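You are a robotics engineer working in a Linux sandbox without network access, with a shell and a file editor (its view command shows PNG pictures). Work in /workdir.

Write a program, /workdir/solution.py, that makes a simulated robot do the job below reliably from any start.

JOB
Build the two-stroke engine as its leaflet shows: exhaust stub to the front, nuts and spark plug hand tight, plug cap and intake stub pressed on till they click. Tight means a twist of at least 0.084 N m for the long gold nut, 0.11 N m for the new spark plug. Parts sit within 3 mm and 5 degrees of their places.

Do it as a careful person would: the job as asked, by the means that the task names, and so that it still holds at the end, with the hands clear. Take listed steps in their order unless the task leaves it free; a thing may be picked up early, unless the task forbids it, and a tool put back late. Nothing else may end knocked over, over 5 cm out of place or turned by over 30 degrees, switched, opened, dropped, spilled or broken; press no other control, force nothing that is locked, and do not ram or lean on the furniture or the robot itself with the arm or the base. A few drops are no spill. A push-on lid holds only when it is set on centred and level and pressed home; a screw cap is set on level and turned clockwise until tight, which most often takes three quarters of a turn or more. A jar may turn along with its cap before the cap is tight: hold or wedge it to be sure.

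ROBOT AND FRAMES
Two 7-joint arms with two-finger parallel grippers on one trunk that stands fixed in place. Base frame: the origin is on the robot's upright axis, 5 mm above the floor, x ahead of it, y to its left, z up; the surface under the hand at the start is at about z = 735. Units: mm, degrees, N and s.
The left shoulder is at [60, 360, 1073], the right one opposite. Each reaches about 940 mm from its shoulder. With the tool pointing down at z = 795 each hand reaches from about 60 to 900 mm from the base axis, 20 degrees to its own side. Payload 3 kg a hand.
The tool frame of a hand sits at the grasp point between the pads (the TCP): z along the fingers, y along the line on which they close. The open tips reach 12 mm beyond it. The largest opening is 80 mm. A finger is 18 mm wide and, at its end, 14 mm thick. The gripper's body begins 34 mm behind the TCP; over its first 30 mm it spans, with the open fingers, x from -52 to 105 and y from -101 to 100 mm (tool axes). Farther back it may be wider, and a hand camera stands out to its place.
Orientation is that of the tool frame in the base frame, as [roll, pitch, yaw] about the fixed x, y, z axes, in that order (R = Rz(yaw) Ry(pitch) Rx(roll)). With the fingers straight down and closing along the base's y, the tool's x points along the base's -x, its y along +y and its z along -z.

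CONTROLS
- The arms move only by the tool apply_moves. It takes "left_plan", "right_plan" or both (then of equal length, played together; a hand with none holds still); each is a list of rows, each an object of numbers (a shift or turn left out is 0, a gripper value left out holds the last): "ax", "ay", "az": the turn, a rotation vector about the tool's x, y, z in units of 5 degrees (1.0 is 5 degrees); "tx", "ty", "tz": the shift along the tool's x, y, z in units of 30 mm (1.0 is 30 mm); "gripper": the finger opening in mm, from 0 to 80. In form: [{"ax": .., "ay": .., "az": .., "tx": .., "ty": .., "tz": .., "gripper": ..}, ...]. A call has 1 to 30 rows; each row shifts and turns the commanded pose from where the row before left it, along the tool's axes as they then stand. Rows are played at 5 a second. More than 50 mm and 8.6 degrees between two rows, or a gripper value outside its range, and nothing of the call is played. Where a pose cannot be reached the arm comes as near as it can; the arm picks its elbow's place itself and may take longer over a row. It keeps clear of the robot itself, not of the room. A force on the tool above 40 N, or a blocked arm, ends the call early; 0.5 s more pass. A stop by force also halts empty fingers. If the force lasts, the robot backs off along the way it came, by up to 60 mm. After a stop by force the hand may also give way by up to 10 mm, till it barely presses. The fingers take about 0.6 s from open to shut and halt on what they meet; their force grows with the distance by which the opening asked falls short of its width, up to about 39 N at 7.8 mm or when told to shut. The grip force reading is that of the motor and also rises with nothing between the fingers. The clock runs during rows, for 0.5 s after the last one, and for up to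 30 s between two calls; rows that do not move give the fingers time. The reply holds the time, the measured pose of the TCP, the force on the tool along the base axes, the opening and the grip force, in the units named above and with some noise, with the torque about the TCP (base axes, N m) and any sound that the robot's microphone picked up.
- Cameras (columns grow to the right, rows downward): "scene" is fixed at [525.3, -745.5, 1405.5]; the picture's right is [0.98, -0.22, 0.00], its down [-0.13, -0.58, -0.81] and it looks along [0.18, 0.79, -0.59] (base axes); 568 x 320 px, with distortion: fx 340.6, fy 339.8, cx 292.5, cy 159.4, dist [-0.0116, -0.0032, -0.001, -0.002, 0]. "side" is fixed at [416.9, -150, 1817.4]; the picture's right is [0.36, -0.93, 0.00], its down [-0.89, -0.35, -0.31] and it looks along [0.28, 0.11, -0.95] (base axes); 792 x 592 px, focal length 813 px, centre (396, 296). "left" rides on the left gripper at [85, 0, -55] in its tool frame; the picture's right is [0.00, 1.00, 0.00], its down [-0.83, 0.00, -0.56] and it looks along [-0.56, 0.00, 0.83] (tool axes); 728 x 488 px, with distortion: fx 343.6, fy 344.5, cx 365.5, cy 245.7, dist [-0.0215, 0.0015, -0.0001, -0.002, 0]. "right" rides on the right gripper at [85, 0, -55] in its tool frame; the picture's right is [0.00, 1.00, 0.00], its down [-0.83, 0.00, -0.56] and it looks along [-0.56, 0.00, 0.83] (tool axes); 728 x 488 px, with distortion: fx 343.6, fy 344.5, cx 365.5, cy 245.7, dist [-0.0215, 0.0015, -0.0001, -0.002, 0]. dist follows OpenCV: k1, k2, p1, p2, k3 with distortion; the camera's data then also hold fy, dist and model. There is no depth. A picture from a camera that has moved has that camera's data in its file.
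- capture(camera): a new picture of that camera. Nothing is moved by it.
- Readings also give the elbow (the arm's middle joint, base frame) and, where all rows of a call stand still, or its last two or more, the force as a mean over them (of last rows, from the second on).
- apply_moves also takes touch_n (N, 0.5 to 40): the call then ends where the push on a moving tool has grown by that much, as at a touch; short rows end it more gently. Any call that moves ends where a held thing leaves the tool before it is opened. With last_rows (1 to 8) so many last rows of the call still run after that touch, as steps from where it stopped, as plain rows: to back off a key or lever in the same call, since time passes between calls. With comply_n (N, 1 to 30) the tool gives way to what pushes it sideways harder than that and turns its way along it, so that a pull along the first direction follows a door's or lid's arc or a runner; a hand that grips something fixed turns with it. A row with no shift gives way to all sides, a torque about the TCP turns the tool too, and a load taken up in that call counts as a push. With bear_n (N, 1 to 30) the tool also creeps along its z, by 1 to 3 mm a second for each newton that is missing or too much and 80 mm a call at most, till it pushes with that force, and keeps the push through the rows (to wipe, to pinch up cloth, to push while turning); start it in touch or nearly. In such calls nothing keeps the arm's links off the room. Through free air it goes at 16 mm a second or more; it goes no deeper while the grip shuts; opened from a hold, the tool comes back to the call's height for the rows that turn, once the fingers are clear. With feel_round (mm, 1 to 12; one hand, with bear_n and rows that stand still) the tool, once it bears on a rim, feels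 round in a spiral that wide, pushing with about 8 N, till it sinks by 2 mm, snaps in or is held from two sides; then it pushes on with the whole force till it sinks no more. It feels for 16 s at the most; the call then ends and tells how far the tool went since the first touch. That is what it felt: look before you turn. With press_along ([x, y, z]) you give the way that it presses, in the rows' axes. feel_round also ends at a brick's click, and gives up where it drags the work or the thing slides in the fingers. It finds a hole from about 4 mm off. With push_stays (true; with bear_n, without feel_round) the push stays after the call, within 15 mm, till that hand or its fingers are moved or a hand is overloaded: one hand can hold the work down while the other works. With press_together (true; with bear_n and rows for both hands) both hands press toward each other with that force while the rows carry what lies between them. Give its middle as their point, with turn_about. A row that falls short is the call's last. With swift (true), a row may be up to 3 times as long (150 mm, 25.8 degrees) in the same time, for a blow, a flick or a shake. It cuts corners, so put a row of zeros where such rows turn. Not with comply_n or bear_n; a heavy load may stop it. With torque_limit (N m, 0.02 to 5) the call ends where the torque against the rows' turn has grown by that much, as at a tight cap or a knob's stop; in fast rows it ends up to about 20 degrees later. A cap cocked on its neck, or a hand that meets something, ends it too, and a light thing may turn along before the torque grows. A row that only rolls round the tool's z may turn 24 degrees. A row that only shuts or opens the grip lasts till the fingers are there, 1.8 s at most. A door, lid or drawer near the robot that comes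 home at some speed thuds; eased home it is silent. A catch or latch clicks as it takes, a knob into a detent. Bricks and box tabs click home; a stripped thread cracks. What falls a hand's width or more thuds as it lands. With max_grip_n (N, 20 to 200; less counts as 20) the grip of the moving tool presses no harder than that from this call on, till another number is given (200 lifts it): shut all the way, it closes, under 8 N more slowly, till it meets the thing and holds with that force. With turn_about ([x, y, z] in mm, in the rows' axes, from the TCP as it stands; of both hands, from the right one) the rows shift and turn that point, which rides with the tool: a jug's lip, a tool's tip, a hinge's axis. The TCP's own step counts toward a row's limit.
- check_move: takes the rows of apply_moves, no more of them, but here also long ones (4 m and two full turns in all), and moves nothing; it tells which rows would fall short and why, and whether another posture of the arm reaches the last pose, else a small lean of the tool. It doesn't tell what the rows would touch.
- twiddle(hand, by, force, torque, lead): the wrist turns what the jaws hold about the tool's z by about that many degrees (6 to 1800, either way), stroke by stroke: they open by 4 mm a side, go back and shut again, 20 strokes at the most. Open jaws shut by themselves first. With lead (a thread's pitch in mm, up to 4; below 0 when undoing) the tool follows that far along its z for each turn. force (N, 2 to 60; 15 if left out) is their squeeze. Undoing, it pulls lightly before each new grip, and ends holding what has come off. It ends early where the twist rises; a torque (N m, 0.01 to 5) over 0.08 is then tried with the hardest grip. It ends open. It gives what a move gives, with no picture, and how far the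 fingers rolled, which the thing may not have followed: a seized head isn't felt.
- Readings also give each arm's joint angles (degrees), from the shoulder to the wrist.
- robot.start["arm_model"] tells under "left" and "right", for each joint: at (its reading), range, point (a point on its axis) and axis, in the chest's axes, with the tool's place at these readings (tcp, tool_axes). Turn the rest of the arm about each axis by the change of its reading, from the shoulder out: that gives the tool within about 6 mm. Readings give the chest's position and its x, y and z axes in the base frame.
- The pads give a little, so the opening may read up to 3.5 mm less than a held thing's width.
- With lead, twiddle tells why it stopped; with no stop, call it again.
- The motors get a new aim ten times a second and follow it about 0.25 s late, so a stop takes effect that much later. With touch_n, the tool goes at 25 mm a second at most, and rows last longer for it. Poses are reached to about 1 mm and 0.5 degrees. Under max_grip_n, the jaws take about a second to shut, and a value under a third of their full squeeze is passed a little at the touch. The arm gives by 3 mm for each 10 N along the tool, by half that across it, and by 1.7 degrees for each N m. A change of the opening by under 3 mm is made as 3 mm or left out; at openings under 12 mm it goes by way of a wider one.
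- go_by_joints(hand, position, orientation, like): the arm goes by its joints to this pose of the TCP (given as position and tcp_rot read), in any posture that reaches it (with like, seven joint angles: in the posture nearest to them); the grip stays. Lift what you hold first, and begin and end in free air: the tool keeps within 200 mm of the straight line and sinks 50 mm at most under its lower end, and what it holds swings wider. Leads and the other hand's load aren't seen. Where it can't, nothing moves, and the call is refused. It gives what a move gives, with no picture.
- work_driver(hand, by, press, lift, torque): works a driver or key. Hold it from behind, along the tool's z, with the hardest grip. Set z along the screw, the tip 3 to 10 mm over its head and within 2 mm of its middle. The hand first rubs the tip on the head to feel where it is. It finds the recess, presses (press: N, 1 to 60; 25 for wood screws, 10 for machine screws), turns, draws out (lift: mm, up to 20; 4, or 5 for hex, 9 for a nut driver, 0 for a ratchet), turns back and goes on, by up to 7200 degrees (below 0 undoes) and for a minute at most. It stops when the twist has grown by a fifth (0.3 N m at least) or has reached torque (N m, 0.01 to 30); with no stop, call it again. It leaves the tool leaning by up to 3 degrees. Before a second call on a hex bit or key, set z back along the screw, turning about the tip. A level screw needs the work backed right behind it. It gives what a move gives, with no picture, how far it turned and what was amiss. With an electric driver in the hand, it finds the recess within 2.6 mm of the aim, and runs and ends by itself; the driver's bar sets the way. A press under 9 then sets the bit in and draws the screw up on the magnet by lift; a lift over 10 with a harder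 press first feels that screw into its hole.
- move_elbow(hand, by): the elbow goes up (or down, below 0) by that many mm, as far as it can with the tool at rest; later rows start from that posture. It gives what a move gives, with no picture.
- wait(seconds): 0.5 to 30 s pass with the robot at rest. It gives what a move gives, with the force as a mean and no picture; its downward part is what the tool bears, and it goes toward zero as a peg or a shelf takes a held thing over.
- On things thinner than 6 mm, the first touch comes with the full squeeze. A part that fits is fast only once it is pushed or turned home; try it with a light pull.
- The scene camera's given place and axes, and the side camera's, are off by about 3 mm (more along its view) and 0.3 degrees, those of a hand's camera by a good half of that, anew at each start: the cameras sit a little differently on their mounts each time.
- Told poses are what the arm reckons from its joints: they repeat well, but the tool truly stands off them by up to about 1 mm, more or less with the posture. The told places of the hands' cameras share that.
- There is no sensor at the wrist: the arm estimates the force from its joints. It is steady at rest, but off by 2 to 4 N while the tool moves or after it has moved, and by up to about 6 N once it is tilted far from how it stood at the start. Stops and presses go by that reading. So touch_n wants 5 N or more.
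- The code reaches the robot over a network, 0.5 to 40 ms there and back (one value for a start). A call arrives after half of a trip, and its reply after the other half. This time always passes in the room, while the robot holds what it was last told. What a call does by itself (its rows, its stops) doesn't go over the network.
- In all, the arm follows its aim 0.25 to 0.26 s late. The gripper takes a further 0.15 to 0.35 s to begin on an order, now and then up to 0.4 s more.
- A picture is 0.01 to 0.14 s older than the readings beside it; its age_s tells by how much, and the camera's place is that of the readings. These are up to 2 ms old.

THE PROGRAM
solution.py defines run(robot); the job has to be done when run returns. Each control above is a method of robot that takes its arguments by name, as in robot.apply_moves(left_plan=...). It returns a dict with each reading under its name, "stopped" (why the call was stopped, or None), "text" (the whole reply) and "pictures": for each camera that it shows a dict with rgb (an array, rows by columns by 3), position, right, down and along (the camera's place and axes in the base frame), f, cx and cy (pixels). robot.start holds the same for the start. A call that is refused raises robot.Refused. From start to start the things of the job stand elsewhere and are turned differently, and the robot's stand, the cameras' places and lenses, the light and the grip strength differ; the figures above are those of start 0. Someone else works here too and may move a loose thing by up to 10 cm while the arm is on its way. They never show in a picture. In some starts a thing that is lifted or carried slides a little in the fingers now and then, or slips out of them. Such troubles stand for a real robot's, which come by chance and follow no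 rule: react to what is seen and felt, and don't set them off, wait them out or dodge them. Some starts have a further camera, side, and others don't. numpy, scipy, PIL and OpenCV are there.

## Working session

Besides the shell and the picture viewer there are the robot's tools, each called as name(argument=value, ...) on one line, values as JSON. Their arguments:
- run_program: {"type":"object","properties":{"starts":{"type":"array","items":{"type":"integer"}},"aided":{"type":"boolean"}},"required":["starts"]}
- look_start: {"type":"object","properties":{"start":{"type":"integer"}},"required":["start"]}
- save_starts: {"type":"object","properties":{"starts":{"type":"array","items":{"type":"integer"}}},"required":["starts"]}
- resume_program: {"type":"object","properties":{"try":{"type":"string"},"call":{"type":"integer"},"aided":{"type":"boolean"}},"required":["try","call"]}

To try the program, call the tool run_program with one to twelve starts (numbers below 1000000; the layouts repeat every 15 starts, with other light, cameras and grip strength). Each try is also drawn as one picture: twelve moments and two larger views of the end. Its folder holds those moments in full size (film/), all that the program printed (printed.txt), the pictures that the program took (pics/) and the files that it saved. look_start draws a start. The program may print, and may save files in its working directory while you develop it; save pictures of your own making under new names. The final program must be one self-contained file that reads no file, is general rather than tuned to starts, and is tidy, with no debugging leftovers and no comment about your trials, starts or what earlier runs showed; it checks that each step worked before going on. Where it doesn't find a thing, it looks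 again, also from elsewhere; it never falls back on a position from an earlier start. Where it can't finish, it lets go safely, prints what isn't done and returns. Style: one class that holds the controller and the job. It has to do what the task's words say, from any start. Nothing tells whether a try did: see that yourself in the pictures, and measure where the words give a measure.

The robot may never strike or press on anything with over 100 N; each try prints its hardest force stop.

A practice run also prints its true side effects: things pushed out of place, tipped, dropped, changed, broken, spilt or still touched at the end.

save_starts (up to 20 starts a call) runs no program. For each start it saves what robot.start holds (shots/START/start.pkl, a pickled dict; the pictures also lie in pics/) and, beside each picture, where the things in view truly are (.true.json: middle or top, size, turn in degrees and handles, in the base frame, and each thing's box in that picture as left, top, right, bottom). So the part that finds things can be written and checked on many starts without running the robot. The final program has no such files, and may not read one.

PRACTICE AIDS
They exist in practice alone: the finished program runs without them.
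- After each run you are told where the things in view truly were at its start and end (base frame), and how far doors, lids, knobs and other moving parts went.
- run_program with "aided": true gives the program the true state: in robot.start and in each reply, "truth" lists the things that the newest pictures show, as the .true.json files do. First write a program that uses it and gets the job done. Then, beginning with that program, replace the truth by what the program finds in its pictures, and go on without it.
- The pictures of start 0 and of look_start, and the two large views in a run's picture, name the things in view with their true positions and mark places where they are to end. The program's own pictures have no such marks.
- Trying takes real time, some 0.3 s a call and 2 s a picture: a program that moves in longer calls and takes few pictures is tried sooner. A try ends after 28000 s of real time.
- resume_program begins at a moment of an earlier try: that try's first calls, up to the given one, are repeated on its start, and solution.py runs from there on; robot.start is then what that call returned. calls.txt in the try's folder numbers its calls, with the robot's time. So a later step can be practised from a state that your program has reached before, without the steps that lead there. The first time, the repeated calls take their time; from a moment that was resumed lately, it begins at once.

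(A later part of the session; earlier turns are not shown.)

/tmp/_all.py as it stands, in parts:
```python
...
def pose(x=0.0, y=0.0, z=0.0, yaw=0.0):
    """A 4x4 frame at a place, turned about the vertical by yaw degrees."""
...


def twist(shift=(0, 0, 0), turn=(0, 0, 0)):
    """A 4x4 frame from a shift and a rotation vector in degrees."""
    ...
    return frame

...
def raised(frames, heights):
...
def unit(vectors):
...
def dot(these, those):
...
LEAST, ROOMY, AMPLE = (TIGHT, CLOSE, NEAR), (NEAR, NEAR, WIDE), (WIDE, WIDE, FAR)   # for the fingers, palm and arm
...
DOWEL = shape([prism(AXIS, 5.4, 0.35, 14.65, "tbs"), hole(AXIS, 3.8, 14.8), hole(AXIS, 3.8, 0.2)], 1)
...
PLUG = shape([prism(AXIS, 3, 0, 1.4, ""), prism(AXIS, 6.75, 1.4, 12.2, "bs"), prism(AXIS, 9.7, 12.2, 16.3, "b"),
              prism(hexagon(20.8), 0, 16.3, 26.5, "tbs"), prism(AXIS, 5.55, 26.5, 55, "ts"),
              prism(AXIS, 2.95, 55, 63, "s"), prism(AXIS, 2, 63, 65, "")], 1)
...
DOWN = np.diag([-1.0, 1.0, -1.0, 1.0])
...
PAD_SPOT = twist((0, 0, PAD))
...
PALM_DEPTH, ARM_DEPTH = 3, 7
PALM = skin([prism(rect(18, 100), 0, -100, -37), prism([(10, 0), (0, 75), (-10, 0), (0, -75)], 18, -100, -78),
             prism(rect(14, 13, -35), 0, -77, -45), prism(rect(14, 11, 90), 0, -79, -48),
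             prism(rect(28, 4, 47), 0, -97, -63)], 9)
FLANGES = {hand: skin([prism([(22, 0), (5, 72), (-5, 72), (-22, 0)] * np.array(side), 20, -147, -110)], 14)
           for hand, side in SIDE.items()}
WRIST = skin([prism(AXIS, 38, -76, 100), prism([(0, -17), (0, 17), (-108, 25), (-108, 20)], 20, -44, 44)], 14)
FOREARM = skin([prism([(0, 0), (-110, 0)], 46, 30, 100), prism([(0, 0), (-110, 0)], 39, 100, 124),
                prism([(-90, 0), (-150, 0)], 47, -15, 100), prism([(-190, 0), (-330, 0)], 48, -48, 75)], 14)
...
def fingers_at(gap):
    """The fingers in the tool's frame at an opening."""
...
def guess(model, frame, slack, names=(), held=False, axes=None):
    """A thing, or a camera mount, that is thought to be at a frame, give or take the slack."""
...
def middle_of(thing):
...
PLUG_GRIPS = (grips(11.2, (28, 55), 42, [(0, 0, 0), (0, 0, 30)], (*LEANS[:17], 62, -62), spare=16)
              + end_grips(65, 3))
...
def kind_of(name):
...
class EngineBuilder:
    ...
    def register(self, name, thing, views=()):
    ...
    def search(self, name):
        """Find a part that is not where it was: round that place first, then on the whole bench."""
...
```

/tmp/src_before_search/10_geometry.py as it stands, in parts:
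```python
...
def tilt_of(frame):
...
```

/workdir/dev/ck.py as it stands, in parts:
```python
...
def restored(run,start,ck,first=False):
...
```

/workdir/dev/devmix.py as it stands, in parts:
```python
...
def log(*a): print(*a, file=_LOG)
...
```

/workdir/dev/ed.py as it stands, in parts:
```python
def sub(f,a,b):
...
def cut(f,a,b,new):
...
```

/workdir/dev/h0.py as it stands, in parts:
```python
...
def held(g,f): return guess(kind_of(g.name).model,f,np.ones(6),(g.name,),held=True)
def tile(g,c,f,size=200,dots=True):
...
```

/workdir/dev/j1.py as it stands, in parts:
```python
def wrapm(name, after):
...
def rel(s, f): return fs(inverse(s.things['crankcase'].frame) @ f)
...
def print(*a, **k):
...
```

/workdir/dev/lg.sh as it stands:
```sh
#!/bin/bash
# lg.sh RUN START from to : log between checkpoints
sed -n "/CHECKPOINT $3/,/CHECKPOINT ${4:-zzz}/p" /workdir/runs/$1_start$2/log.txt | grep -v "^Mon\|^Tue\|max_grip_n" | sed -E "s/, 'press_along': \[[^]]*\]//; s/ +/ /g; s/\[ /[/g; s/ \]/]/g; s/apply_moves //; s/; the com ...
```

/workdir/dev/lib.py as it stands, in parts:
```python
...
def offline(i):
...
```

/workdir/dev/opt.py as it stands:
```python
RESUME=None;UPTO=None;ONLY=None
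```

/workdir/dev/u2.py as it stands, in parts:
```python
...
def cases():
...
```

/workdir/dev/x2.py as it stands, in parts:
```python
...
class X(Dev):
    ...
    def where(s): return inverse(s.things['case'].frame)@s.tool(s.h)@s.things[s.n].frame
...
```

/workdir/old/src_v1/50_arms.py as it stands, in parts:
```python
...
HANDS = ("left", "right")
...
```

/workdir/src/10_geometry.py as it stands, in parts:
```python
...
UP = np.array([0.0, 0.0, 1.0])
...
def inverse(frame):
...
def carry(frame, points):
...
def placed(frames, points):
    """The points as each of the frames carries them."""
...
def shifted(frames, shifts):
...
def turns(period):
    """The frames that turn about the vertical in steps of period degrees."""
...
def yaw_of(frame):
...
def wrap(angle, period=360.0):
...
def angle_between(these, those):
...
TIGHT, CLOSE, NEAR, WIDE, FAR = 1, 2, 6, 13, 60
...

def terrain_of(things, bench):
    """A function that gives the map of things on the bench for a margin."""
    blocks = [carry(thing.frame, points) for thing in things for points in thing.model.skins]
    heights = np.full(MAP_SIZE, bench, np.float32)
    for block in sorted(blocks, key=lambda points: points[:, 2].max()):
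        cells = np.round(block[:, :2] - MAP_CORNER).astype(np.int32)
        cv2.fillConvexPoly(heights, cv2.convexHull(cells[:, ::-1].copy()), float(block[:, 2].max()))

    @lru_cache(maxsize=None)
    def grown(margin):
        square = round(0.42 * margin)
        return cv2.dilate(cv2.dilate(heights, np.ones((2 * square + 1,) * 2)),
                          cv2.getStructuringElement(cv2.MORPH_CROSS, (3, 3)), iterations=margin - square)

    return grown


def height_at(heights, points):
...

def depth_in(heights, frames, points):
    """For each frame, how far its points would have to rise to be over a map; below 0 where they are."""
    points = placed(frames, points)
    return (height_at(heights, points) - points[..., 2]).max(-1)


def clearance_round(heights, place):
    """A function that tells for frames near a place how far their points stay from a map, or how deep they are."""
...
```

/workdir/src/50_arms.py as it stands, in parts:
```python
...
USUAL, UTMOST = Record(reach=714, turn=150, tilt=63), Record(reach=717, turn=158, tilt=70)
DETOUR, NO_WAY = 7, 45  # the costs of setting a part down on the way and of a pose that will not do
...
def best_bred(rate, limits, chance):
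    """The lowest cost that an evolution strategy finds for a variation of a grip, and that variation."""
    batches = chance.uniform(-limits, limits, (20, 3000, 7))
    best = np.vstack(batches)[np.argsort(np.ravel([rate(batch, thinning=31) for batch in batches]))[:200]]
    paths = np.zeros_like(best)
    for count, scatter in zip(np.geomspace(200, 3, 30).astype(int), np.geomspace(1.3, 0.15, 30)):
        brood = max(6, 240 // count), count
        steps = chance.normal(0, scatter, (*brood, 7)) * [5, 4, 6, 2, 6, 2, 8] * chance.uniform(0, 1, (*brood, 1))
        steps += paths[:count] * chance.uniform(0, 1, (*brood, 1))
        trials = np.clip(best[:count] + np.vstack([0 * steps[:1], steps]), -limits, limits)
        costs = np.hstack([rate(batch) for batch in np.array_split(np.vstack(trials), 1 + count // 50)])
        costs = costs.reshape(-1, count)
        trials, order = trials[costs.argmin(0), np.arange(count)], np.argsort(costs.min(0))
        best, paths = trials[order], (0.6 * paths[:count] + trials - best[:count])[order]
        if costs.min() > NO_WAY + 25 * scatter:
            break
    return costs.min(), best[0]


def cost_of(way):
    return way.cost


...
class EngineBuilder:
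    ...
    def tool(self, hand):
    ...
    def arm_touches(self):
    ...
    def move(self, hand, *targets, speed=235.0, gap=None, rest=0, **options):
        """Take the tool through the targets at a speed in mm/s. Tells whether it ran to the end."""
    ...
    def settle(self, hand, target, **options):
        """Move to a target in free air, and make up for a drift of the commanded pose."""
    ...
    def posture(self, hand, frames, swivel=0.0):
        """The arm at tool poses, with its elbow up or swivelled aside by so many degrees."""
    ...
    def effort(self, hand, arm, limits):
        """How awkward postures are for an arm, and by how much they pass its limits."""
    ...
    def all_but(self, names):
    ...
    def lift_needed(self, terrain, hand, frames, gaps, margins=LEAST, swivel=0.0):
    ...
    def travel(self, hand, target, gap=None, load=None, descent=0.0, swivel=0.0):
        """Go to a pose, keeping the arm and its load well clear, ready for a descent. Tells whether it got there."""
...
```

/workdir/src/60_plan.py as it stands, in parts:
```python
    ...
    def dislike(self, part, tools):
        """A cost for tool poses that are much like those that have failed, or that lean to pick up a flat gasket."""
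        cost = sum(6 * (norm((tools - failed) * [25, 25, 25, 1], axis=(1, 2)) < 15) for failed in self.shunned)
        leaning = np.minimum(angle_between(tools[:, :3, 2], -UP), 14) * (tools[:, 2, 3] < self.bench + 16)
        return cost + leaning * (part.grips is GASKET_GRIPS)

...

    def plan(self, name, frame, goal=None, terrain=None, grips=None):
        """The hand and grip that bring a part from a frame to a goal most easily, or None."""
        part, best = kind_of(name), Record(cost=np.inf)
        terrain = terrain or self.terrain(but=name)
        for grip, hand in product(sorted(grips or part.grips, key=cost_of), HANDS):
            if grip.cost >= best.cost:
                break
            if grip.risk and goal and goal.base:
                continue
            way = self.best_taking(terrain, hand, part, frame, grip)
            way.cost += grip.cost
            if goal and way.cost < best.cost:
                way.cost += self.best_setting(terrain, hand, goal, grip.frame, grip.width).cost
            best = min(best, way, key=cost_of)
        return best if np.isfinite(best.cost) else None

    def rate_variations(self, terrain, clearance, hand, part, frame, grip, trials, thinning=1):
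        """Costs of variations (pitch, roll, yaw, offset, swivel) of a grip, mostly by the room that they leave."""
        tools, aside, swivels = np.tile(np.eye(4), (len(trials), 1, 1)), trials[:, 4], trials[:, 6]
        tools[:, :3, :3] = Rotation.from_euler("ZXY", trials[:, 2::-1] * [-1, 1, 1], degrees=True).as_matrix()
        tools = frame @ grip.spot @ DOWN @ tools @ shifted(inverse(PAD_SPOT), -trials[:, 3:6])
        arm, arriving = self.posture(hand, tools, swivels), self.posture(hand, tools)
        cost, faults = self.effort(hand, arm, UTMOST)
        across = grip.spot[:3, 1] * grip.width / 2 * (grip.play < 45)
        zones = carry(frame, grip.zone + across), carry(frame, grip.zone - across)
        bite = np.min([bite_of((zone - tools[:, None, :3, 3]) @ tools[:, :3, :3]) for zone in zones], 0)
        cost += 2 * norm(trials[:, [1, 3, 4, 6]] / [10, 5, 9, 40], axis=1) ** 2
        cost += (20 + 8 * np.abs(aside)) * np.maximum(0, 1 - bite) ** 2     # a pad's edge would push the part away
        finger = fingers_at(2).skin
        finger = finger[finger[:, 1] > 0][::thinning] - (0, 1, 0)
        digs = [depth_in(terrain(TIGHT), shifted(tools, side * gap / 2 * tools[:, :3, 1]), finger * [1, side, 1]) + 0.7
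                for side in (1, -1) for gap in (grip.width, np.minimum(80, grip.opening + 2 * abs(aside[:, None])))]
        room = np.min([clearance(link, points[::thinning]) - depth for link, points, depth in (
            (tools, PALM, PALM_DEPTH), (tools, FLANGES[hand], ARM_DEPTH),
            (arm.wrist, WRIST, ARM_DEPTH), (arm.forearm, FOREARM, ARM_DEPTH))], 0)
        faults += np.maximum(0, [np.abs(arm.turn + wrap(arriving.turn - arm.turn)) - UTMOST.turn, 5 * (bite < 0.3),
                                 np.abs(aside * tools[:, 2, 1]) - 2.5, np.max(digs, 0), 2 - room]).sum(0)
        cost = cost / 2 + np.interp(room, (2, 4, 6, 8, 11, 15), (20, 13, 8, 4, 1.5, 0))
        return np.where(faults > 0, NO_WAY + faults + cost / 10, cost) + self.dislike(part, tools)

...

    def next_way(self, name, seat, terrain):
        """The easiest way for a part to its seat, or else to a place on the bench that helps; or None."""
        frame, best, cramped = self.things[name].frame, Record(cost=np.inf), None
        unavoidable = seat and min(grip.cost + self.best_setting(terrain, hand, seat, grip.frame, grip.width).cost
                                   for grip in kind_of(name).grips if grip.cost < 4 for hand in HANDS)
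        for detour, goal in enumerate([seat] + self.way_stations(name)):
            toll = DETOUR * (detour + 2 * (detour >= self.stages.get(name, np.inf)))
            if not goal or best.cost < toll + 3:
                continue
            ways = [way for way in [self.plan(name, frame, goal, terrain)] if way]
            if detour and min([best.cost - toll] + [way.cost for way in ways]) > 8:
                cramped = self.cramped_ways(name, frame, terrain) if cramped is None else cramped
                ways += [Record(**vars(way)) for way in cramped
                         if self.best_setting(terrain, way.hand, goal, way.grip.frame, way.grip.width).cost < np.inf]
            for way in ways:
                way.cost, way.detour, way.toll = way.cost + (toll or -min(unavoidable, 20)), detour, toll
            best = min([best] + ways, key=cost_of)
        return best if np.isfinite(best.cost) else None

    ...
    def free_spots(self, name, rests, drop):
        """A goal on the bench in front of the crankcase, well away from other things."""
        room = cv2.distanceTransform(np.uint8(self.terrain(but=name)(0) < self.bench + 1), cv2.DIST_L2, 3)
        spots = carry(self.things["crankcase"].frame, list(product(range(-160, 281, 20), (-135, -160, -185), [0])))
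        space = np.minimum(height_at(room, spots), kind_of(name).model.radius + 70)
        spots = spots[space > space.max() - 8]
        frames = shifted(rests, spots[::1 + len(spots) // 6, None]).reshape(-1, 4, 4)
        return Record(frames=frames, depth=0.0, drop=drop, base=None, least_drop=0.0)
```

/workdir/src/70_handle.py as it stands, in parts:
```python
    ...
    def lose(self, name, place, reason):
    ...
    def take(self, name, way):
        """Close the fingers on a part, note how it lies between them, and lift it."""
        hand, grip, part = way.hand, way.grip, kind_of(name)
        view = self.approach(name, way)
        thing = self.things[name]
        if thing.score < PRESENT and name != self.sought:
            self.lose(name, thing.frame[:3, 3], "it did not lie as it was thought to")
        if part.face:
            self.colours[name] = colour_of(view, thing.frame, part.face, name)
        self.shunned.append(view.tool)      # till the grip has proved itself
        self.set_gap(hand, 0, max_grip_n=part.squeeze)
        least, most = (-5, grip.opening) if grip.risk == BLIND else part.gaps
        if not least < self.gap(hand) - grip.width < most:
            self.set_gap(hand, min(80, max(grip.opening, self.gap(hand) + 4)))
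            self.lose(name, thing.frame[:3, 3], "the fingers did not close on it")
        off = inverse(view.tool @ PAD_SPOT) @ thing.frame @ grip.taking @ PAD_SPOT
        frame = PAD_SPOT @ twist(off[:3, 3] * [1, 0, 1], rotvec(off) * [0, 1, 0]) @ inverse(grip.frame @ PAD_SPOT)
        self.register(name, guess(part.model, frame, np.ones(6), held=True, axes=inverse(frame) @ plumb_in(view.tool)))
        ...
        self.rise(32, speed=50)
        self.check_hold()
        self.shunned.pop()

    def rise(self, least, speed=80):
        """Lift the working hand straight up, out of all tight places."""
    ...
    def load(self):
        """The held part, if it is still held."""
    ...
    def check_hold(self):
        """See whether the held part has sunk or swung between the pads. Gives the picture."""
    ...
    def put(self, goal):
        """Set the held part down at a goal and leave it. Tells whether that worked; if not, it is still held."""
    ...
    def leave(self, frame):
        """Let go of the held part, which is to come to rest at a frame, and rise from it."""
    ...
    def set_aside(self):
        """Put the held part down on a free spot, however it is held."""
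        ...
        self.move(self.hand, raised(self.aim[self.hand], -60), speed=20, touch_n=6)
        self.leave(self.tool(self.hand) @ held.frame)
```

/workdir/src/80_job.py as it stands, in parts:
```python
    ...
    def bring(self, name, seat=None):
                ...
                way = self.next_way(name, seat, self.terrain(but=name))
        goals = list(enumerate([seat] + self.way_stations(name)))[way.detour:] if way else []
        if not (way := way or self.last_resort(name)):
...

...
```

```bash
cd /workdir && export OMP_NUM_THREADS=1 && python - <<'E'
exec(open('dev/ed.py').read())
sub('src/10_geometry.py','''def terrain_of(things, bench):
    """A function that gives the map of things on the bench for a margin."""
    blocks = [carry(thing.frame, points) for thing in things for points in thing.model.skins]
''','''def terrain_of(things, bench, ceiling=np.inf):
    """A function that gives the map of things on the bench for a margin, without what juts out over a ceiling."""
    blocks = [carry(thing.frame, points) for thing in things for points in thing.model.skins]
    blocks = [block for block in blocks if block[:, 2].min() < ceiling]
''')
sub('src/10_geometry.py','''def depth_in(heights''','''def space_in(heights, level):
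    """A map of how far it is to the next thing that stands as high as a level."""
    return cv2.distanceTransform(np.uint8(heights < level), cv2.DIST_L2, 3)


def depth_in(heights''')
sub('src/60_plan.py','''        room = cv2.distanceTransform(np.uint8(self.terrain(but=name)(0) < self.bench + 1), cv2.DIST_L2, 3)
''','''        room = space_in(self.terrain(but=name)(0), self.bench + 1)
''')
sub('src/50_arms.py','''def cost_of(way):''','''def leaning(trials):
    """The tool's turns from pointing down, for variations that begin with a pitch, a roll and a yaw."""
    tools = np.tile(np.eye(4), (len(trials), 1, 1))
    tools[:, :3, :3] = Rotation.from_euler("ZXY", trials[:, 2::-1] * [-1, 1, 1], degrees=True).as_matrix()
    return DOWN @ tools


def room_left(clearance, hand, tools, arm, thinning):
    """How far the palm and the arm stay from all things."""
    return np.min([clearance(link, points[::thinning]) - depth for link, points, depth in (
        (tools, PALM, PALM_DEPTH), (tools, FLANGES[hand], ARM_DEPTH),
        (arm.wrist, WRIST, ARM_DEPTH), (arm.forearm, FOREARM, ARM_DEPTH))], 0)


def strokes_through(thing, stick, trials):
    """The tool's poses and a part's places, as points that ride with the tool push it along by their lowest end."""
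    tools, heights = leaning(trials), carry(thing.frame, thing.model.skin)[:, 2]
    points, angle = placed(tools, stick), np.radians(trials[:, 4])
    lowest, way = points[..., 2:].min(1), np.c_[np.cos(angle), np.sin(angle), 0 * angle]
    shift = middle_of(thing) - points.mean(1, where=points[..., 2:] < lowest[:, None] + 8)
    shift[:, 2:] = heights.min() + np.clip(np.ptp(heights) / 4, 1, 4) - lowest
    along = np.linspace(-thing.model.radius - 18, 55 + 4 * trials[:, 3], 6)[..., None] * way
    return (shifted(tools, shift + along + trials[:, 5:6] * np.cross(UP, way)),
            middle_of(thing) + np.linspace(0.2, 1, 9)[:, None, None] * (along[-1] + thing.model.radius * way))


def cost_of(way):''')
sub('src/50_arms.py','for a variation of a grip, and that variation','for a variation of a grip or stroke, and that variation')
sub('src/60_plan.py','''        tools, aside, swivels = np.tile(np.eye(4), (len(trials), 1, 1)), trials[:, 4], trials[:, 6]
        tools[:, :3, :3] = Rotation.from_euler("ZXY", trials[:, 2::-1] * [-1, 1, 1], degrees=True).as_matrix()
        tools = frame @ grip.spot @ DOWN @ tools @ shifted(inverse(PAD_SPOT), -trials[:, 3:6])
''','''        aside, swivels = trials[:, 4], trials[:, 6]
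        tools = frame @ grip.spot @ leaning(trials) @ shifted(inverse(PAD_SPOT), -trials[:, 3:6])
''')
sub('src/60_plan.py','''        room = np.min([clearance(link, points[::thinning]) - depth for link, points, depth in (
            (tools, PALM, PALM_DEPTH), (tools, FLANGES[hand], ARM_DEPTH),
            (arm.wrist, WRIST, ARM_DEPTH), (arm.forearm, FOREARM, ARM_DEPTH))], 0)
''','''        room = room_left(clearance, hand, tools, arm, thinning)
''')
sub('src/60_plan.py','''        leaning = np.minimum(angle_between(tools[:, :3, 2], -UP), 14) * (tools[:, 2, 3] < self.bench + 16)
        return cost + leaning * (part''','''        lean = np.minimum(angle_between(tools[:, :3, 2], -UP), 14) * (tools[:, 2, 3] < self.bench + 16)
        return cost + lean * (part''')
sub('src/60_plan.py','''    def next_way(self''','''    def best_stroke(self, name, hand, hold=None):
        """The easiest stroke that pushes a part into the open: of the shut fingers, or of the plug if they hold it."""
        thing, jaws = self.things[name], fingers_at(2 if hold is None else 11).skin
        stick = jaws[jaws[:, 2] > 6] if hold is None else carry(hold, np.vstack(PLUG.skins[:4]))
        others = self.all_but([name] + ["plug"] * (hold is not None))
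        floor, radius = carry(thing.frame, thing.model.skin)[:, 2].min(), thing.model.radius
        terrain, low = terrain_of(others, self.bench), terrain_of(others, self.bench, floor + 33)
        clearance, itself = clearance_round(terrain(0), middle_of(thing)), terrain_of([thing], self.bench)(CLOSE)
        space = sum(np.minimum(space_in(terrain(0), floor + rise), radius + far) for rise, far in ((6, 15), (35, 70)))

        def rate(trials, thinning=1):
            tools, places = strokes_through(thing, stick, trials)
            arm = self.posture(hand, tools, trials[:, 6])
            cost, faults = np.max(self.effort(hand, arm, USUAL), 1)
            room = room_left(clearance, hand, tools, arm, 2 * thinning).min(0)
            gain = height_at(space, places[-1]) - height_at(space, middle_of(thing))
            digs = np.vstack([depth_in(terrain(CLOSE), tools, jaws[::thinning]), depth_in(itself, tools[0], stick),
                              depth_in(terrain(TIGHT), tools[[0, -1]], stick), depth_in(low(TIGHT), tools, stick),
                              height_at(low(CLOSE), places) - floor - 2])
            faults += np.maximum(0, [np.minimum(digs.max(0), 8), 3 - room, (15 - gain) / 3]).sum(0)
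            cost = cost / 2 + np.interp(room, (3, 8, 15), (15, 4, 0)) + 15 * np.exp(-gain / 30)
            cost += norm(trials[:, [3, 5, 6]] / [6, 2, 30], axis=1) ** 2
            return np.where(faults > 0, NO_WAY + faults + cost / 10, cost) + self.dislike(kind_of("plug"), tools[0])

        cost, best = best_bred(rate, np.array([62, 45, 180, 9, 200, 6, 70]), self.chance)
        return Record(cost=cost, hand=hand, tools=strokes_through(thing, stick, best[None])[0][:, 0], swivel=best[6])

    def next_way(self''')
E
cat > dev/u3.py <<'E'
sys_argv=__import__('sys').argv
exec(open('/workdir/dev/u2.py').read())
C=cases()+[('045','251',95,'dowel 1',np.array([697.78,-131.75,757.65]),0,0,1,'')]
for i in map(int,sys.argv[1:]):
    run,st,ck,n,p,yaw,tilt,sc,how=C[i];s=restored(run,st,ck);s.shunned=[];c=s.things['crankcase'].frame;part=kind_of(n)
    R=np.vstack([turns(6)@r[0] for r in part.rests]);f=min(R,key=lambda f:abs(tilt_of(f)-tilt)*5+abs(wrap(yaw_of(f)-yaw))).copy();f[:3,3]=p
    s.register(n,guess(part.model,f,np.ones(6)))
    print(i,run,st,n,carry(inverse(c),middle_of(s.things[n])))
    for hold in [None]+[inverse(PLUG_GRIPS[0].frame)]*('plug' not in s.fitted):
        for h in HANDS:
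            t0=time.time();r=s.best_stroke(n,h,hold);T=inverse(c)@r.tools;k=np.eye(4) if hold is None else hold
            print('   ','fingers' if hold is None else 'plug',h,f'c{r.cost:.1f} sw{r.swivel:.0f}',(T[0]@k)[:3,3].round(),(T[-1]@k)[:2,3].round(),'z',T[0,:3,2],'x',T[0,:3,0],f'{time.time()-t0:.0f}s',flush=True)
E
(python dev/u3.py 36 26 25 > /tmp/a.txt 2>&1 &  python dev/u3.py 18 9 11 13 > /tmp/b.txt 2>&1; wait); cat /tmp/a.txt /tmp/b.txt
```

```text
36 045 251 dowel 1 [-48.59   6.05  15.32]
    fingers left c24.5 sw3 [-60.  33.  27.] [-61. -60.] z [ 0.82  0.06 -0.58] x [ 0.58 -0.02  0.82] 18s
    fingers right c54.7 sw-13 [-54.  32.  27.] [-56. -74.] z [ 0.82  0.24 -0.52] x [0.52 0.07 0.85] 16s
    plug left c4.4 sw7 [-48.  34.  14.] [-48. -73.] z [ 0.48  0.29 -0.82] x [-0.84 -0.09 -0.53] 19s
    plug right c5.8 sw9 [-48.  34.  15.] [-49. -66.] z [ 0.51  0.3  -0.81] x [-0.86  0.19 -0.47] 18s
26 037 212 nut 1 [ 18.25 -50.49  17.87]
    fingers left c55.6 sw-6 [ 47. -47.  28.] [-30. -86.] z [-0.16  0.87 -0.46] x [0.09 0.48 0.87] 14s
    fingers right c64.3 sw-20 [ 47. -57.  27.] [-72. -80.] z [ 0.17  0.87 -0.47] x [0.17 0.44 0.88] 12s
    plug left c6.7 sw6 [ 46. -41.  17.] [-59. -70.] z [-0.27  0.73 -0.63] x [-0.58  0.4   0.71] 18s
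    plug right c7.3 sw-9 [ 49. -40.  18.] [-56. -68.] z [ 0.19  0.8  -0.57] x [0.16 0.54 0.82] 18s
25 034 206 reed [-40.08 154.68  12.05]
    fingers left c129.8 sw-19 [-90. 172.  26.] [-28. 145.] z [ 0.67  0.49 -0.56] x [ 0.74 -0.46  0.48] 7s
    fingers right c60.3 sw6 [-87. 165.  26.] [ 17. 143.] z [-0.74 -0.02 -0.67] x [-0.4  -0.79  0.46] 14s
18 033 3 dowel 1 [ 52.26 -47.55  15.55]
    fingers left c54.1 sw10 [ 31. -41.  29.] [ 91. -69.] z [-0.14  0.84 -0.52] x [-0.38  0.44  0.81] 17s
    fingers right c55.2 sw45 [ 25. -60.  30.] [127. -35.] z [-0.33  0.39 -0.86] x [0.   0.91 0.41] 17s
    plug left c6.3 sw-1 [ 25. -49.  14.] [140. -38.] z [-0.2   0.45 -0.87] x [-0.23 -0.89 -0.4 ] 18s
    plug right c6.7 sw-14 [ 24. -50.  15.] [135. -37.] z [-0.46  0.31 -0.83] x [-0.87  0.    0.49] 17s
9 030 8 nut 1 [ 68.45 -50.35  14.56]
    fingers left c19.1 sw9 [ 99. -47.  26.] [-10. -98.] z [-0.26  0.75 -0.6 ] x [-0.18  0.58  0.8 ] 17s
    fingers right c21.9 sw-17 [ 97. -44.  29.] [-11. -97.] z [-0.11  0.69 -0.71] x [0.14 0.72 0.68] 16s
    plug left c7.1 sw-5 [ 38. -45.  14.] [126. -59.] z [-0.25  0.45 -0.86] x [-0.93  0.12  0.34] 18s
    plug right c7.5 sw19 [ 39. -46.  13.] [128. -59.] z [-0.13  0.46 -0.88] x [ 0.93 -0.25 -0.27] 19s
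11 032 110 reed [  98.3  -129.67   17.08]
    fingers left c51.2 sw1 [ 143. -111.   18.] [  47. -150.] z [-0.05 -0.05 -1.  ] x [-0.25 -0.97  0.06] 18s
    fingers right c51.2 sw0 [105. -83.  17.] [  91. -185.] z [-0.04  0.05 -1.  ] x [ 0.74 -0.67 -0.06] 16s
13 032 130 reed [ 86.91 164.9   11.34]
    fingers left c105.0 sw46 [ 41. 174.  25.] [103. 148.] z [ 0.68  0.33 -0.65] x [-0.07  0.92  0.4 ] 7s
    fingers right c89.7 sw50 [132. 167.  25.] [ 45. 149.] z [-0.28  0.72 -0.64] x [0.73 0.59 0.34] 7s
    plug left c72.4 sw48 [ 50. 192.   9.] [103. 151.] z [ 0.67  0.29 -0.68] x [-0.23  0.96  0.18] 11s
    plug right c31.5 sw64 [ 38. 175.   8.] [126. 158.] z [-0.24  0.6  -0.77] x [0.4  0.78 0.48] 17s
```

```bash
cd /workdir && export OMP_NUM_THREADS=1 && python - <<'E'
exec(open('dev/ed.py').read())
cut('src/60_plan.py','    def best_stroke(self','    def next_way(self','''    def best_stroke(self, name, hand, hold):
        """The easiest stroke with which the plug, held at a frame in the tool's, pushes a part into the open."""
        thing, others = self.things[name], self.all_but([name, "plug"])
        floor, radius = carry(thing.frame, thing.model.skin)[:, 2].min(), thing.model.radius
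        foot, plug = (carry(hold, np.vstack(PLUG.skins[:count])) for count in (2, 4))
        lowest, low, terrain = (terrain_of(others, self.bench, floor + rise) for rise in (17, 50, np.inf))
        clearance, itself = clearance_round(terrain(0), middle_of(thing)), terrain_of([thing], self.bench)
        space = sum(np.minimum(space_in(terrain(0), floor + rise), radius + far) for rise, far in ((6, 15), (35, 70)))

        def rate(trials, thinning=1):
            tools, places = strokes_through(thing, plug, trials)
            arm = self.posture(hand, tools[::3], trials[:, 6])
            cost, faults = np.max(self.effort(hand, arm, USUAL), 1)
            room = room_left(clearance, hand, tools[::3], arm, 2 * thinning).min(0)
            gain = height_at(space, places[-1]) - height_at(space, middle_of(thing))
            digs = [depth_in(heights(TIGHT), poses, points[::thinning]) for heights, poses, points in (
                (lowest, tools, foot), (low, tools, plug[len(foot):]), (terrain, tools[::3], fingers_at(14).skin),
                (terrain, tools[[0, -1]], plug), (itself, tools[0], plug))]
            digs = np.vstack([*digs, height_at(lowest(CLOSE), places) - floor - 2]).max(0)
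            faults += np.maximum(0, [np.minimum(digs, 8), 3 - room, (15 - gain) / 3]).sum(0)
            cost = cost / 2 + np.interp(room, (3, 8, 15), (15, 4, 0)) + 15 * np.exp(-gain / 30)
            cost += 9 * dot((tools[0] @ hold)[:, :3, 2], unit(places[1] - places[0])) ** 2
            cost += norm(trials[:, [3, 5, 6]] / [6, 2, 30], axis=1) ** 2
            return np.where(faults > 0, NO_WAY + faults + cost / 10, cost) + self.dislike(kind_of("plug"), tools[0])

        cost, best = best_bred(rate, np.array([62, 45, 180, 9, 200, 6, 70]), self.chance)
        return Record(cost=cost, hand=hand, ends=strokes_through(thing, plug, best[None])[0][[0, -1], 0], swivel=best[6])

''')
sub('src/50_arms.py','55 + 4 * trials[:, 3], 6)','55 + 4 * trials[:, 3], 16)')
sub('src/50_arms.py','''    """The tool's poses and a part's places, as points that ride with the tool push it along by their lowest end."""
''','''    """The tool's poses and a part's places while the low end of a held stick pushes that part along.

    Each variation of the stroke gives the tool's pitch, roll and yaw, and the stroke's length, heading and offset.
    """
''')
sub('src/60_plan.py','terrain=None, grips=None):','terrain=None, grips=None, hands=HANDS):')
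sub('src/60_plan.py','key=cost_of), HANDS):\n            if grip.cost','key=cost_of), hands):\n            if grip.cost')
sub('src/70_handle.py','''        self.leave(self.tool(self.hand) @ held.frame)

''','''        self.leave(self.tool(self.hand) @ held.frame)

    def push_out(self, name):
        """Push a part out of a tight place with the plug's foot, and put the plug back. Tells whether it could try."""
        if "plug" in [name, *self.fitted]:
            return False
        if "plug" in self.missing:
            self.search("plug")
        ways = [way for hand in HANDS if (way := self.plan("plug", self.things["plug"].frame, hands=[hand]))]
        for way in ways:
            way.stroke = self.best_stroke(name, way.hand, inverse(way.grip.frame))
        if not (ways := [way for way in ways if way.stroke.cost < NO_WAY]):
            return False
        way = min(ways, key=lambda way: way.cost + way.stroke.cost)
        home = Record(frames=self.take("plug", way) @ turns(30), depth=13.0, drop=4, base=None, least_drop=0.0)
        stroke = self.best_stroke(name, self.hand, self.load().frame)
        height = max(60, self.lift_needed(self.terrain(), self.hand, stroke.ends[0], [0], ROOMY, stroke.swivel) + 8)
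        if stroke.cost < NO_WAY and self.travel(self.hand, raised(stroke.ends[0], height), load=self.load(),
                                                descent=height, swivel=stroke.swivel):
            before = self.load().frame
            self.check_hold()
            self.shunned.append(stroke.ends[0])
            start, end = stroke.ends @ twist((before - self.load().frame)[:3, 3])
            for target in (raised(start, 8), start):
                self.settle(self.hand, target, speed=20, touch_n=7)
            if norm(self.tool(self.hand)[:3, 3] - start[:3, 3]) < 4 and not self.arm_touches():
                self.move(self.hand, end, speed=12, touch_n=7)
            self.rise(32, speed=50)
        self.check_hold()
        if not self.put(home):
            self.set_aside()
        return True

''')
sub('src/70_handle.py','''note how it lies between them, and lift it."""''','''note how it lies between them, and lift it. Gives the frame that it left."""''')
sub('src/70_handle.py','''        self.shunned.pop()
''','''        self.shunned.pop()
        return thing.frame
''')
sub('src/80_job.py','''        goals = list(enumerate''','''        if not way and self.push_out(name):
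            self.lose(name, middle_of(self.things[name]), "it had to be pushed out of a tight place")
        goals = list(enumerate''')
sub('dev/u3.py','''[None]+[inverse''','''[inverse''');sub('dev/u3.py','r.tools','r.ends')
E
(python dev/u3.py 36 26 12 17 10 20 > /tmp/a.txt 2>&1 &  python dev/u3.py 29 32 34 15 21 6 > /tmp/b.txt 2>&1; wait); cat /tmp/a.txt /tmp/b.txt
```

```text
36 045 251 dowel 1 [-48.59   6.05  15.32]
    plug left c4.7 sw-7 [-48.  33.  14.] [-49. -71.] z [ 0.55  0.14 -0.82] x [-0.8  -0.2  -0.57] 18s
    plug right c5.8 sw-2 [-48.  34.  14.] [-49. -74.] z [ 0.51  0.14 -0.85] x [-0.81  0.41 -0.42] 18s
26 037 212 nut 1 [ 18.25 -50.49  17.87]
    plug left c53.4 sw14 [ 44. -35.  17.] [-57. -71.] z [-0.36  0.72 -0.6 ] x [-0.57  0.34  0.75] 15s
    plug right c53.6 sw-10 [ 50. -44.  18.] [-69. -44.] z [ 0.28  0.84 -0.47] x [0.1  0.46 0.88] 15s
12 032 115 dowel 2 [ 28.08 144.3    7.48]
    plug left c52.4 sw10 [  9. 161.   7.] [ 45. 132.] z [ 0.64  0.   -0.77] x [ 0.57 -0.66  0.48] 15s
    plug right c53.7 sw21 [ 53. 147.   7.] [  5. 143.] z [-0.53  0.35 -0.77] x [0.41 0.9  0.13] 15s
17 033 130 dowel 1 [56.13 83.8   7.5 ]
    plug left c30.9 sw-11 [32. 81.  7.] [77. 88.] z [ 0.64 -0.17 -0.75] x [-0.18  0.92 -0.36] 18s
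    plug right c12.1 sw26 [28. 81.  5.] [136.  92.] z [-0.32  0.04 -0.95] x [ 0.1  -0.99 -0.08] 17s
10 030 8 copper [ -38.37 -116.57   11.31]
    plug left c2.8 sw-1 [-45. -49.  13.] [ -31. -171.] z [ 0.43  0.1  -0.9 ] x [ 0.9  -0.11  0.42] 16s
    plug right c4.0 sw-5 [-102.  -91.   14.] [  29. -140.] z [-0.03  0.56 -0.83] x [ 1.    0.04 -0.01] 17s
20 033 4 stub [212.49  90.79  23.14]
29 039 228 dowel 2 [-7.93 87.05  7.55]
    plug left c10.1 sw-17 [20. 82.  6.] [-79.  99.] z [ 0.48 -0.14 -0.87] x [-0.47  0.8  -0.39] 19s
    plug right c6.2 sw10 [-35.  80.   5.] [ 60. 103.] z [-0.24 -0.26 -0.94] x [ 0.31  0.89 -0.33] 16s
32 041 236 dowel 2 [-48.89  20.24  15.25]
    plug left c4.9 sw-6 [-48.  -6.  14.] [-49.  82.] z [ 0.49  0.29 -0.82] x [-0.85  0.34 -0.39] 17s
    plug right c5.2 sw-3 [-48.  -6.  15.] [-48.  87.] z [ 0.53  0.31 -0.79] x [-0.79  0.51 -0.33] 18s
34 042 241 dowel 2 [355.8  209.31   7.58]
    plug left c244.5 sw-36 [371. 187.   7.] [339. 227.] z [ 0.52  0.41 -0.75] x [0.2  0.79 0.58] 7s
    plug right c48.1 sw-1 [329. 212.   6.] [406. 208.] z [ 0.1   0.5  -0.86] x [-0.02 -0.86 -0.51] 15s
15 033 0 reed [ 26.23 129.99  16.51]
    plug left c13.1 sw-17 [-19. 135.   7.] [ 63. 125.] z [ 0.58 -0.15 -0.8 ] x [ 0.5  -0.71  0.49] 18s
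    plug right c21.1 sw17 [-24. 130.   7.] [ 44. 130.] z [-0.58  0.16 -0.8 ] x [0.03 0.98 0.18] 18s
21 033 5 nut 3 [ 72.9  -37.86  16.68]
    plug left c7.7 sw-13 [ 43. -44.  15.] [137. -27.] z [-0.25  0.58 -0.78] x [0.06 0.81 0.58] 17s
    plug right c8.7 sw33 [ 43. -44.  15.] [135. -27.] z [-0.33  0.51 -0.79] x [0.02 0.85 0.53] 16s
6 030 4 dowel 1 [ 70.32 -42.36  15.47]
    plug left c6.6 sw1 [ 43. -45.  15.] [134. -28.] z [-0.15  0.57 -0.81] x [0.16 0.82 0.55] 16s
    plug right c6.5 sw4 [ 44. -45.  15.] [135. -29.] z [-0.07  0.57 -0.82] x [0.18 0.81 0.55] 19s
```

```bash
cd /workdir && export OMP_NUM_THREADS=1 && python - <<'E'
exec(open('dev/ed.py').read())
sub('src/60_plan.py','for rise in (17, 50, np.inf))','for rise in (17, 32, np.inf))')
sub('src/60_plan.py','''            cost += 9 * dot((tools[0] @ hold)[:, :3, 2], unit(places[1] - places[0])) ** 2
''','''            way = unit(places[1] - places[0])       # best toward the robot, and across the plug's lean
            cost += 2 * way[:, 0] + 9 * dot((tools[0] @ hold)[:, :3, 2], way) ** 2
''')
sub('src/60_plan.py','''        return Record(cost=cost, hand=hand, ends=strokes''','''        return Record(cost=cost, ends=strokes''')
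E
cat >> dev/j1.py <<'E'
wrapm('best_stroke', lambda s, r, n, h, k: log(' STROKE', n, h, f'c{r.cost:.1f} sw{r.swivel:.0f}', [rel(s, e @ k) for e in r.ends], f'{s.dt:.0f}s'))
wrapm('push_out', lambda s, r, n: log(f' PUSHED #{s.ncall}', r))
E
(python dev/u3.py 26 1 > /tmp/a.txt 2>&1 &  python dev/u3.py 29 32 > /tmp/b.txt 2>&1; wait); cat /tmp/a.txt /tmp/b.txt
python - <<'E'
exec(open('/workdir/dev/f0.py').read())
f='/workdir/runs/045_start251/ck95.pkl';T=pickle.load(open(f,'rb'))
t=guess(DOWEL,pose(827,-193,T['bench']),np.ones(6),('dowel 2',));t.score=.8;T['things']['dowel 2']=t;T['missing']={}
pickle.dump(T,open(f,'wb'))
E
echo "RESUME='/workdir/runs/045_start251/ck95.pkl';UPTO=2;ONLY=None" > dev/opt.py; dev/mk.sh dev/devmix.py dev/opt.py dev/j1.py; awk 'length>120' src/*.py
```

```text
26 037 212 nut 1 [ 18.25 -50.49  17.87]
    plug left c5.5 sw-3 [ 47. -43.  17.] [-49. -54.] z [-0.15  0.78 -0.61] x [-0.56  0.45  0.7 ] 17s
    plug right c5.1 sw-5 [ 50. -44.  18.] [-52. -45.] z [ 0.23  0.82 -0.52] x [0.14 0.5  0.86] 17s
1 030 13 washer 1 [ 31.83 -78.13   1.52]
    plug left c2.2 sw-15 [  7. -67.   4.] [  93. -103.] z [ 0.01  0.5  -0.86] x [-0.79  0.53  0.3 ] 18s
    plug right c1.8 sw-4 [  7. -67.   4.] [  94. -102.] z [ 0.07  0.5  -0.86] x [0.6  0.67 0.44] 16s
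29 039 228 dowel 2 [-7.93 87.05  7.55]
    plug left c10.4 sw-21 [20. 89.  6.] [-86.  85.] z [ 0.46 -0.11 -0.88] x [-0.49  0.8  -0.36] 19s
    plug right c6.4 sw6 [-35.  80.   5.] [ 58. 102.] z [-0.24 -0.25 -0.94] x [ 0.33  0.89 -0.32] 17s
32 041 236 dowel 2 [-48.89  20.24  15.25]
    plug left c4.5 sw-21 [-47.  48.  15.] [-50. -65.] z [ 0.6   0.14 -0.79] x [-0.73 -0.31 -0.61] 16s
    plug right c5.5 sw10 [-47.  48.  14.] [-50. -62.] z [ 0.52  0.22 -0.83] x [-0.81  0.44 -0.39] 17s
2229 solution.py
```

resume_program(try="045_start251", call=95)

```text
start 251: the program crashed; ended at 226 s after 0 calls; force stops 0; side effects: none; picture: runs/046_start251/film.png
truly, at the start (base frame, mm): green base gasket middle [737.0, 140.0, 767.0], turned -102.0 degrees; copper head gasket middle [845.0, 117.0, 767.0], turned -102.0 degrees; finned cylinder barrel middle [509.0, -202.0, 781.0], turned -42.0 degrees; small finned head middle [796.0, -7.0, 763.0], turned 93.0 degrees; hollow dowel middle [827.0, -193.0, 757.0], turned -73.0 degrees; hollow dowel middle [712.0, -135.0, 765.0], turned 88.0 degrees; thick black washer middle [558.0, -369.0, 774.0], turned -100.0 degrees; thick black washer middle [550.0, -419.0, 774.0], turned -100.0 degrees; thick black washer middle [541.0, -468.0, 774.0], turned -100.0 degrees; thick black washer middle [532.0, -517.0, 774.0], turned -100.0 degrees; reed valve middle [772.0, -463.0, 766.0], turned -90.0 degrees; long gold nut middle [507.0, -360.0, 773.0], turned -100.0 degrees; long gold nut middle [499.0, -410.0, 773.0], turned -100.0 degrees; long gold nut middle [490.0, -459.0, 773.0], turned -100.0 degrees; long gold nut middle [481.0, -508.0, 773.0], turned -100.0 degrees; new spark plug middle [600.0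, -478.0, 789.0], turned -100.0 degrees
truly, at the end (base frame, mm): 
FAILED KeyError('left')
Traceback (most recent call last):
  File "solution.py", line 2226, in run
    for h in HANDS: s.park(h)
                    ~~~~~~^^^
  File "solution.py", line 1208, in park
    self.travel(hand, spot)
    ~~~~~~~~~~~^^^^^^^^^^^^
  File "solution.py", line 1194, in travel
    route = self.route(terrain, hand, start, target, max(gap or 0.0, self.gap(hand)), load)
  File "solution.py", line 1172, in route
    wanted = self.posture(hand, target).turn - SIDE[hand] * (self.reading[hand + "_joint angles"][6] + 45)
             ~~~~~~~~~~~~^^^^^^^^^^^^^^
  File "solution.py", line 1074, in posture
    flange = frames[..., :3, 3] - 207 * axis - self.shoulder[hand]
                                               ~~~~~~~~~~~~~^^^^^^
KeyError: 'left'
```

```bash
cd /workdir && export OMP_NUM_THREADS=1 && python - <<'E'
exec(open('/workdir/dev/f0.py').read())
f='/workdir/runs/045_start251/ck95.pkl';T=pickle.load(open(f,'rb'));s=offline(11)
T.update({k:getattr(s,k) for k in ('shoulder','models','camera_in_tool')},ncall=95)
pickle.dump(T,open(f,'wb'))
E
```

```text
(no output)
```

resume_program(try="045_start251", call=95)

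```text
start 251: the program ran to its end; ended at 1052 s after 295 calls; force stops 0; side effects: none; picture: runs/047_start251/film.png
truly, at the start (base frame, mm): green base gasket middle [737.0, 140.0, 767.0], turned -102.0 degrees; copper head gasket middle [845.0, 117.0, 767.0], turned -102.0 degrees; finned cylinder barrel middle [509.0, -202.0, 781.0], turned -42.0 degrees; small finned head middle [796.0, -7.0, 763.0], turned 93.0 degrees; hollow dowel middle [827.0, -193.0, 757.0], turned -73.0 degrees; hollow dowel middle [712.0, -135.0, 765.0], turned 88.0 degrees; thick black washer middle [558.0, -369.0, 774.0], turned -100.0 degrees; thick black washer middle [550.0, -419.0, 774.0], turned -100.0 degrees; thick black washer middle [541.0, -468.0, 774.0], turned -100.0 degrees; thick black washer middle [532.0, -517.0, 774.0], turned -100.0 degrees; reed valve middle [772.0, -463.0, 766.0], turned -90.0 degrees; long gold nut middle [507.0, -360.0, 773.0], turned -100.0 degrees; long gold nut middle [499.0, -410.0, 773.0], turned -100.0 degrees; long gold nut middle [490.0, -459.0, 773.0], turned -100.0 degrees; long gold nut middle [481.0, -508.0, 773.0], turned -100.0 degrees; new spark plug middle [600.0, -478.0, 789.0], turned -100.0 degrees
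truly, at the end (base frame, mm): green base gasket middle [737.0, 140.0, 767.0], turned -102.0 degrees; copper head gasket middle [845.0, 117.0, 767.0], turned -102.0 degrees; finned cylinder barrel middle [509.0, -202.0, 781.0], turned -42.0 degrees; small finned head middle [796.0, -7.0, 763.0], turned 93.0 degrees; hollow dowel middle [827.0, -193.0, 757.0], turned -73.0 degrees; thick black washer middle [558.0, -369.0, 774.0], turned -100.0 degrees; thick black washer middle [550.0, -418.0, 774.0], turned -100.0 degrees; thick black washer middle [541.0, -468.0, 774.0], turned -100.0 degrees; thick black washer middle [532.0, -517.0, 774.0], turned -100.0 degrees; reed valve middle [772.0, -463.0, 766.0], turned -90.0 degrees; long gold nut middle [507.0, -360.0, 773.0], turned -100.0 degrees; long gold nut middle [498.0, -409.0, 773.0], turned -100.0 degrees; long gold nut middle [490.0, -459.0, 773.0], turned -100.0 degrees; long gold nut middle [481.0, -508.0, 773.0], turned -100.0 degrees; new spark plug middle [600.0, -478.0, 789.0], turned -101.0 degrees; red plug cap middle [646.0, -534.0, 787.0], turned -100.0 degrees
The dowel: it had to be pushed out of a tight place.
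The dowel: it could not be found.
The dowel: it could not be found.
FAILED RuntimeError('search failed twice')
fitted 0
```

```bash
cd /workdir; W=200 dev/lg.sh 047 251 dowel | grep -v "joints\|^ File\|^ *\^\|^ ~" | head -40; ls runs/047_start251/pics/*.png | sed 's/.*\///' | head -30 | tr '\n' ' '
```

```text
CHECKPOINT dowel 1 call 95 clock 225.6
PLAN dowel 1 None 38s
PLAN dowel 1 None 35s
 STROKE dowel 1 right c3.8 sw-8 [[-46.71 34.2 15.35] r[61.54 15.57 -159.75], [-49.2 -76.23 15.35] r[61.54 15.57 -159.75]] 17s
 at [600.55 -478.15 756.58] yaw -39.56 tilt 0.00 score 0.74 n 726 
 hold #112 [1.17 0.42 -46.57] r[-0.02 -0.08 -30.03] 0.57/198 firm 11.2
 STROKE dowel 1 right c3.9 sw-2 [[-47.94 33.52 13.97] r[20.85 -24.26 -49.5], [-49.05 -73.64 13.97] r[20.85 -24.26 -49.5]] 16s
 hold #121 [1.14 0.45 -46.57] r[-0.05 -0.05 -30.06] 0.56/199 firm 11.2
 hold #128 [1.12 0.32 -46.57] r[-0.15 -0.06 -30.22] 0.68/197 firm 11.2
 hold #136 [1.08 0.34 -46.58] r[-0.18 -0.01 -30.28] 0.57/197 firm 11.2
 hold #144 [1.02 0.36 -46.59] r[-0.18 0.05 -30.33] 0.66/198 firm 11.2
 line_up ([311.05 -4.62 6.76] r[0. 0. 64.42], drop 0.0)
 #146 right {touch_n: 6} p[599.4, -478.0, 803.4] F[1.1, 0.2, -0.4] gap 11.2/41.1 row 3: TOUCH
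 lower True 8.0 [-0.5 0.27 0.23] r[-0.12 0.27 -0.27]
 PUSHED #149 True
 LOSE #149 dowel 1 [697.78 -131.75 765.15] []
PRINT The dowel: it had to be pushed out of a tight place.
CHECKPOINT search call 149 clock 423.3
 spot #180 dowel 1 [755.68 -120.13 752.57] yaw 134.35 tilt 34.62 score 0.46 n 139
 spot #263 dowel 1 [357.56 -766.94 761.89] yaw 70.15 tilt 91.74 score 0.75 n 203
 TRUE []
PRINT The dowel: it could not be found.
CHECKPOINT search call 263 clock 719.9
 spot #296 dowel 1 [756.56 -124.71 767.14] yaw -32.24 tilt 90.00 score 0.40 n 206
 spot #387 dowel 1 [358.28 -761.13 760.52] yaw 4.60 tilt 92.87 score 0.66 n 205
 TRUE []
PRINT The dowel: it could not be found.
Traceback (most recent call last):
RuntimeError: search failed twice

PRINT FAILED RuntimeError(search failed twice)
PRINT fitted 0
118_left.png 129_right.png 131_right.png 133_right.png 137_right.png 148_right.png 156_right.png 165_right.png 174_right.png 183_right.png 187_right.png 194_right.png 198_right.png 205_right.png 210_right.png 213_right.png 219_left.png 222_left.png 227_left.png 230_left.png 233_left.png 237_left.png 240_left.png 245_right.png 248_right.png 251_right.png 254_right.png 258_right.png 261_right.png 264_right.png 
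```

```bash
cd /workdir && sed -n 120,132p runs/047_start251/calls.txt | tr '\n' ';'; python3 - <<'E'
import cv2, numpy as np
d='runs/047_start251/pics/'
ims=[]
for n in ['156_right','165_right','194_right','198_right','205_right','210_right']:
    im=cv2.imread(d+n+'.png'); im=np.uint8(255*(im/255.)**.7); cv2.putText(im,n,(5,20),0,.7,(0,255,255),2); ims.append(im)
cv2.imwrite('view/a.png',np.vstack([np.hstack(ims[i:i+2]) for i in range(0,6,2)]))
E
```

```text
120 326.9 s apply_moves;121 326.9 s capture;122 359.0 s apply_moves;123 360.0 s apply_moves;124 361.1 s apply_moves;125 367.6 s apply_moves;126 371.2 s apply_moves;127 372.8 s apply_moves;128 372.8 s capture;129 376.2 s apply_moves;130 382.8 s apply_moves;131 384.9 s apply_moves;132 386.2 s go_by_joints;
```

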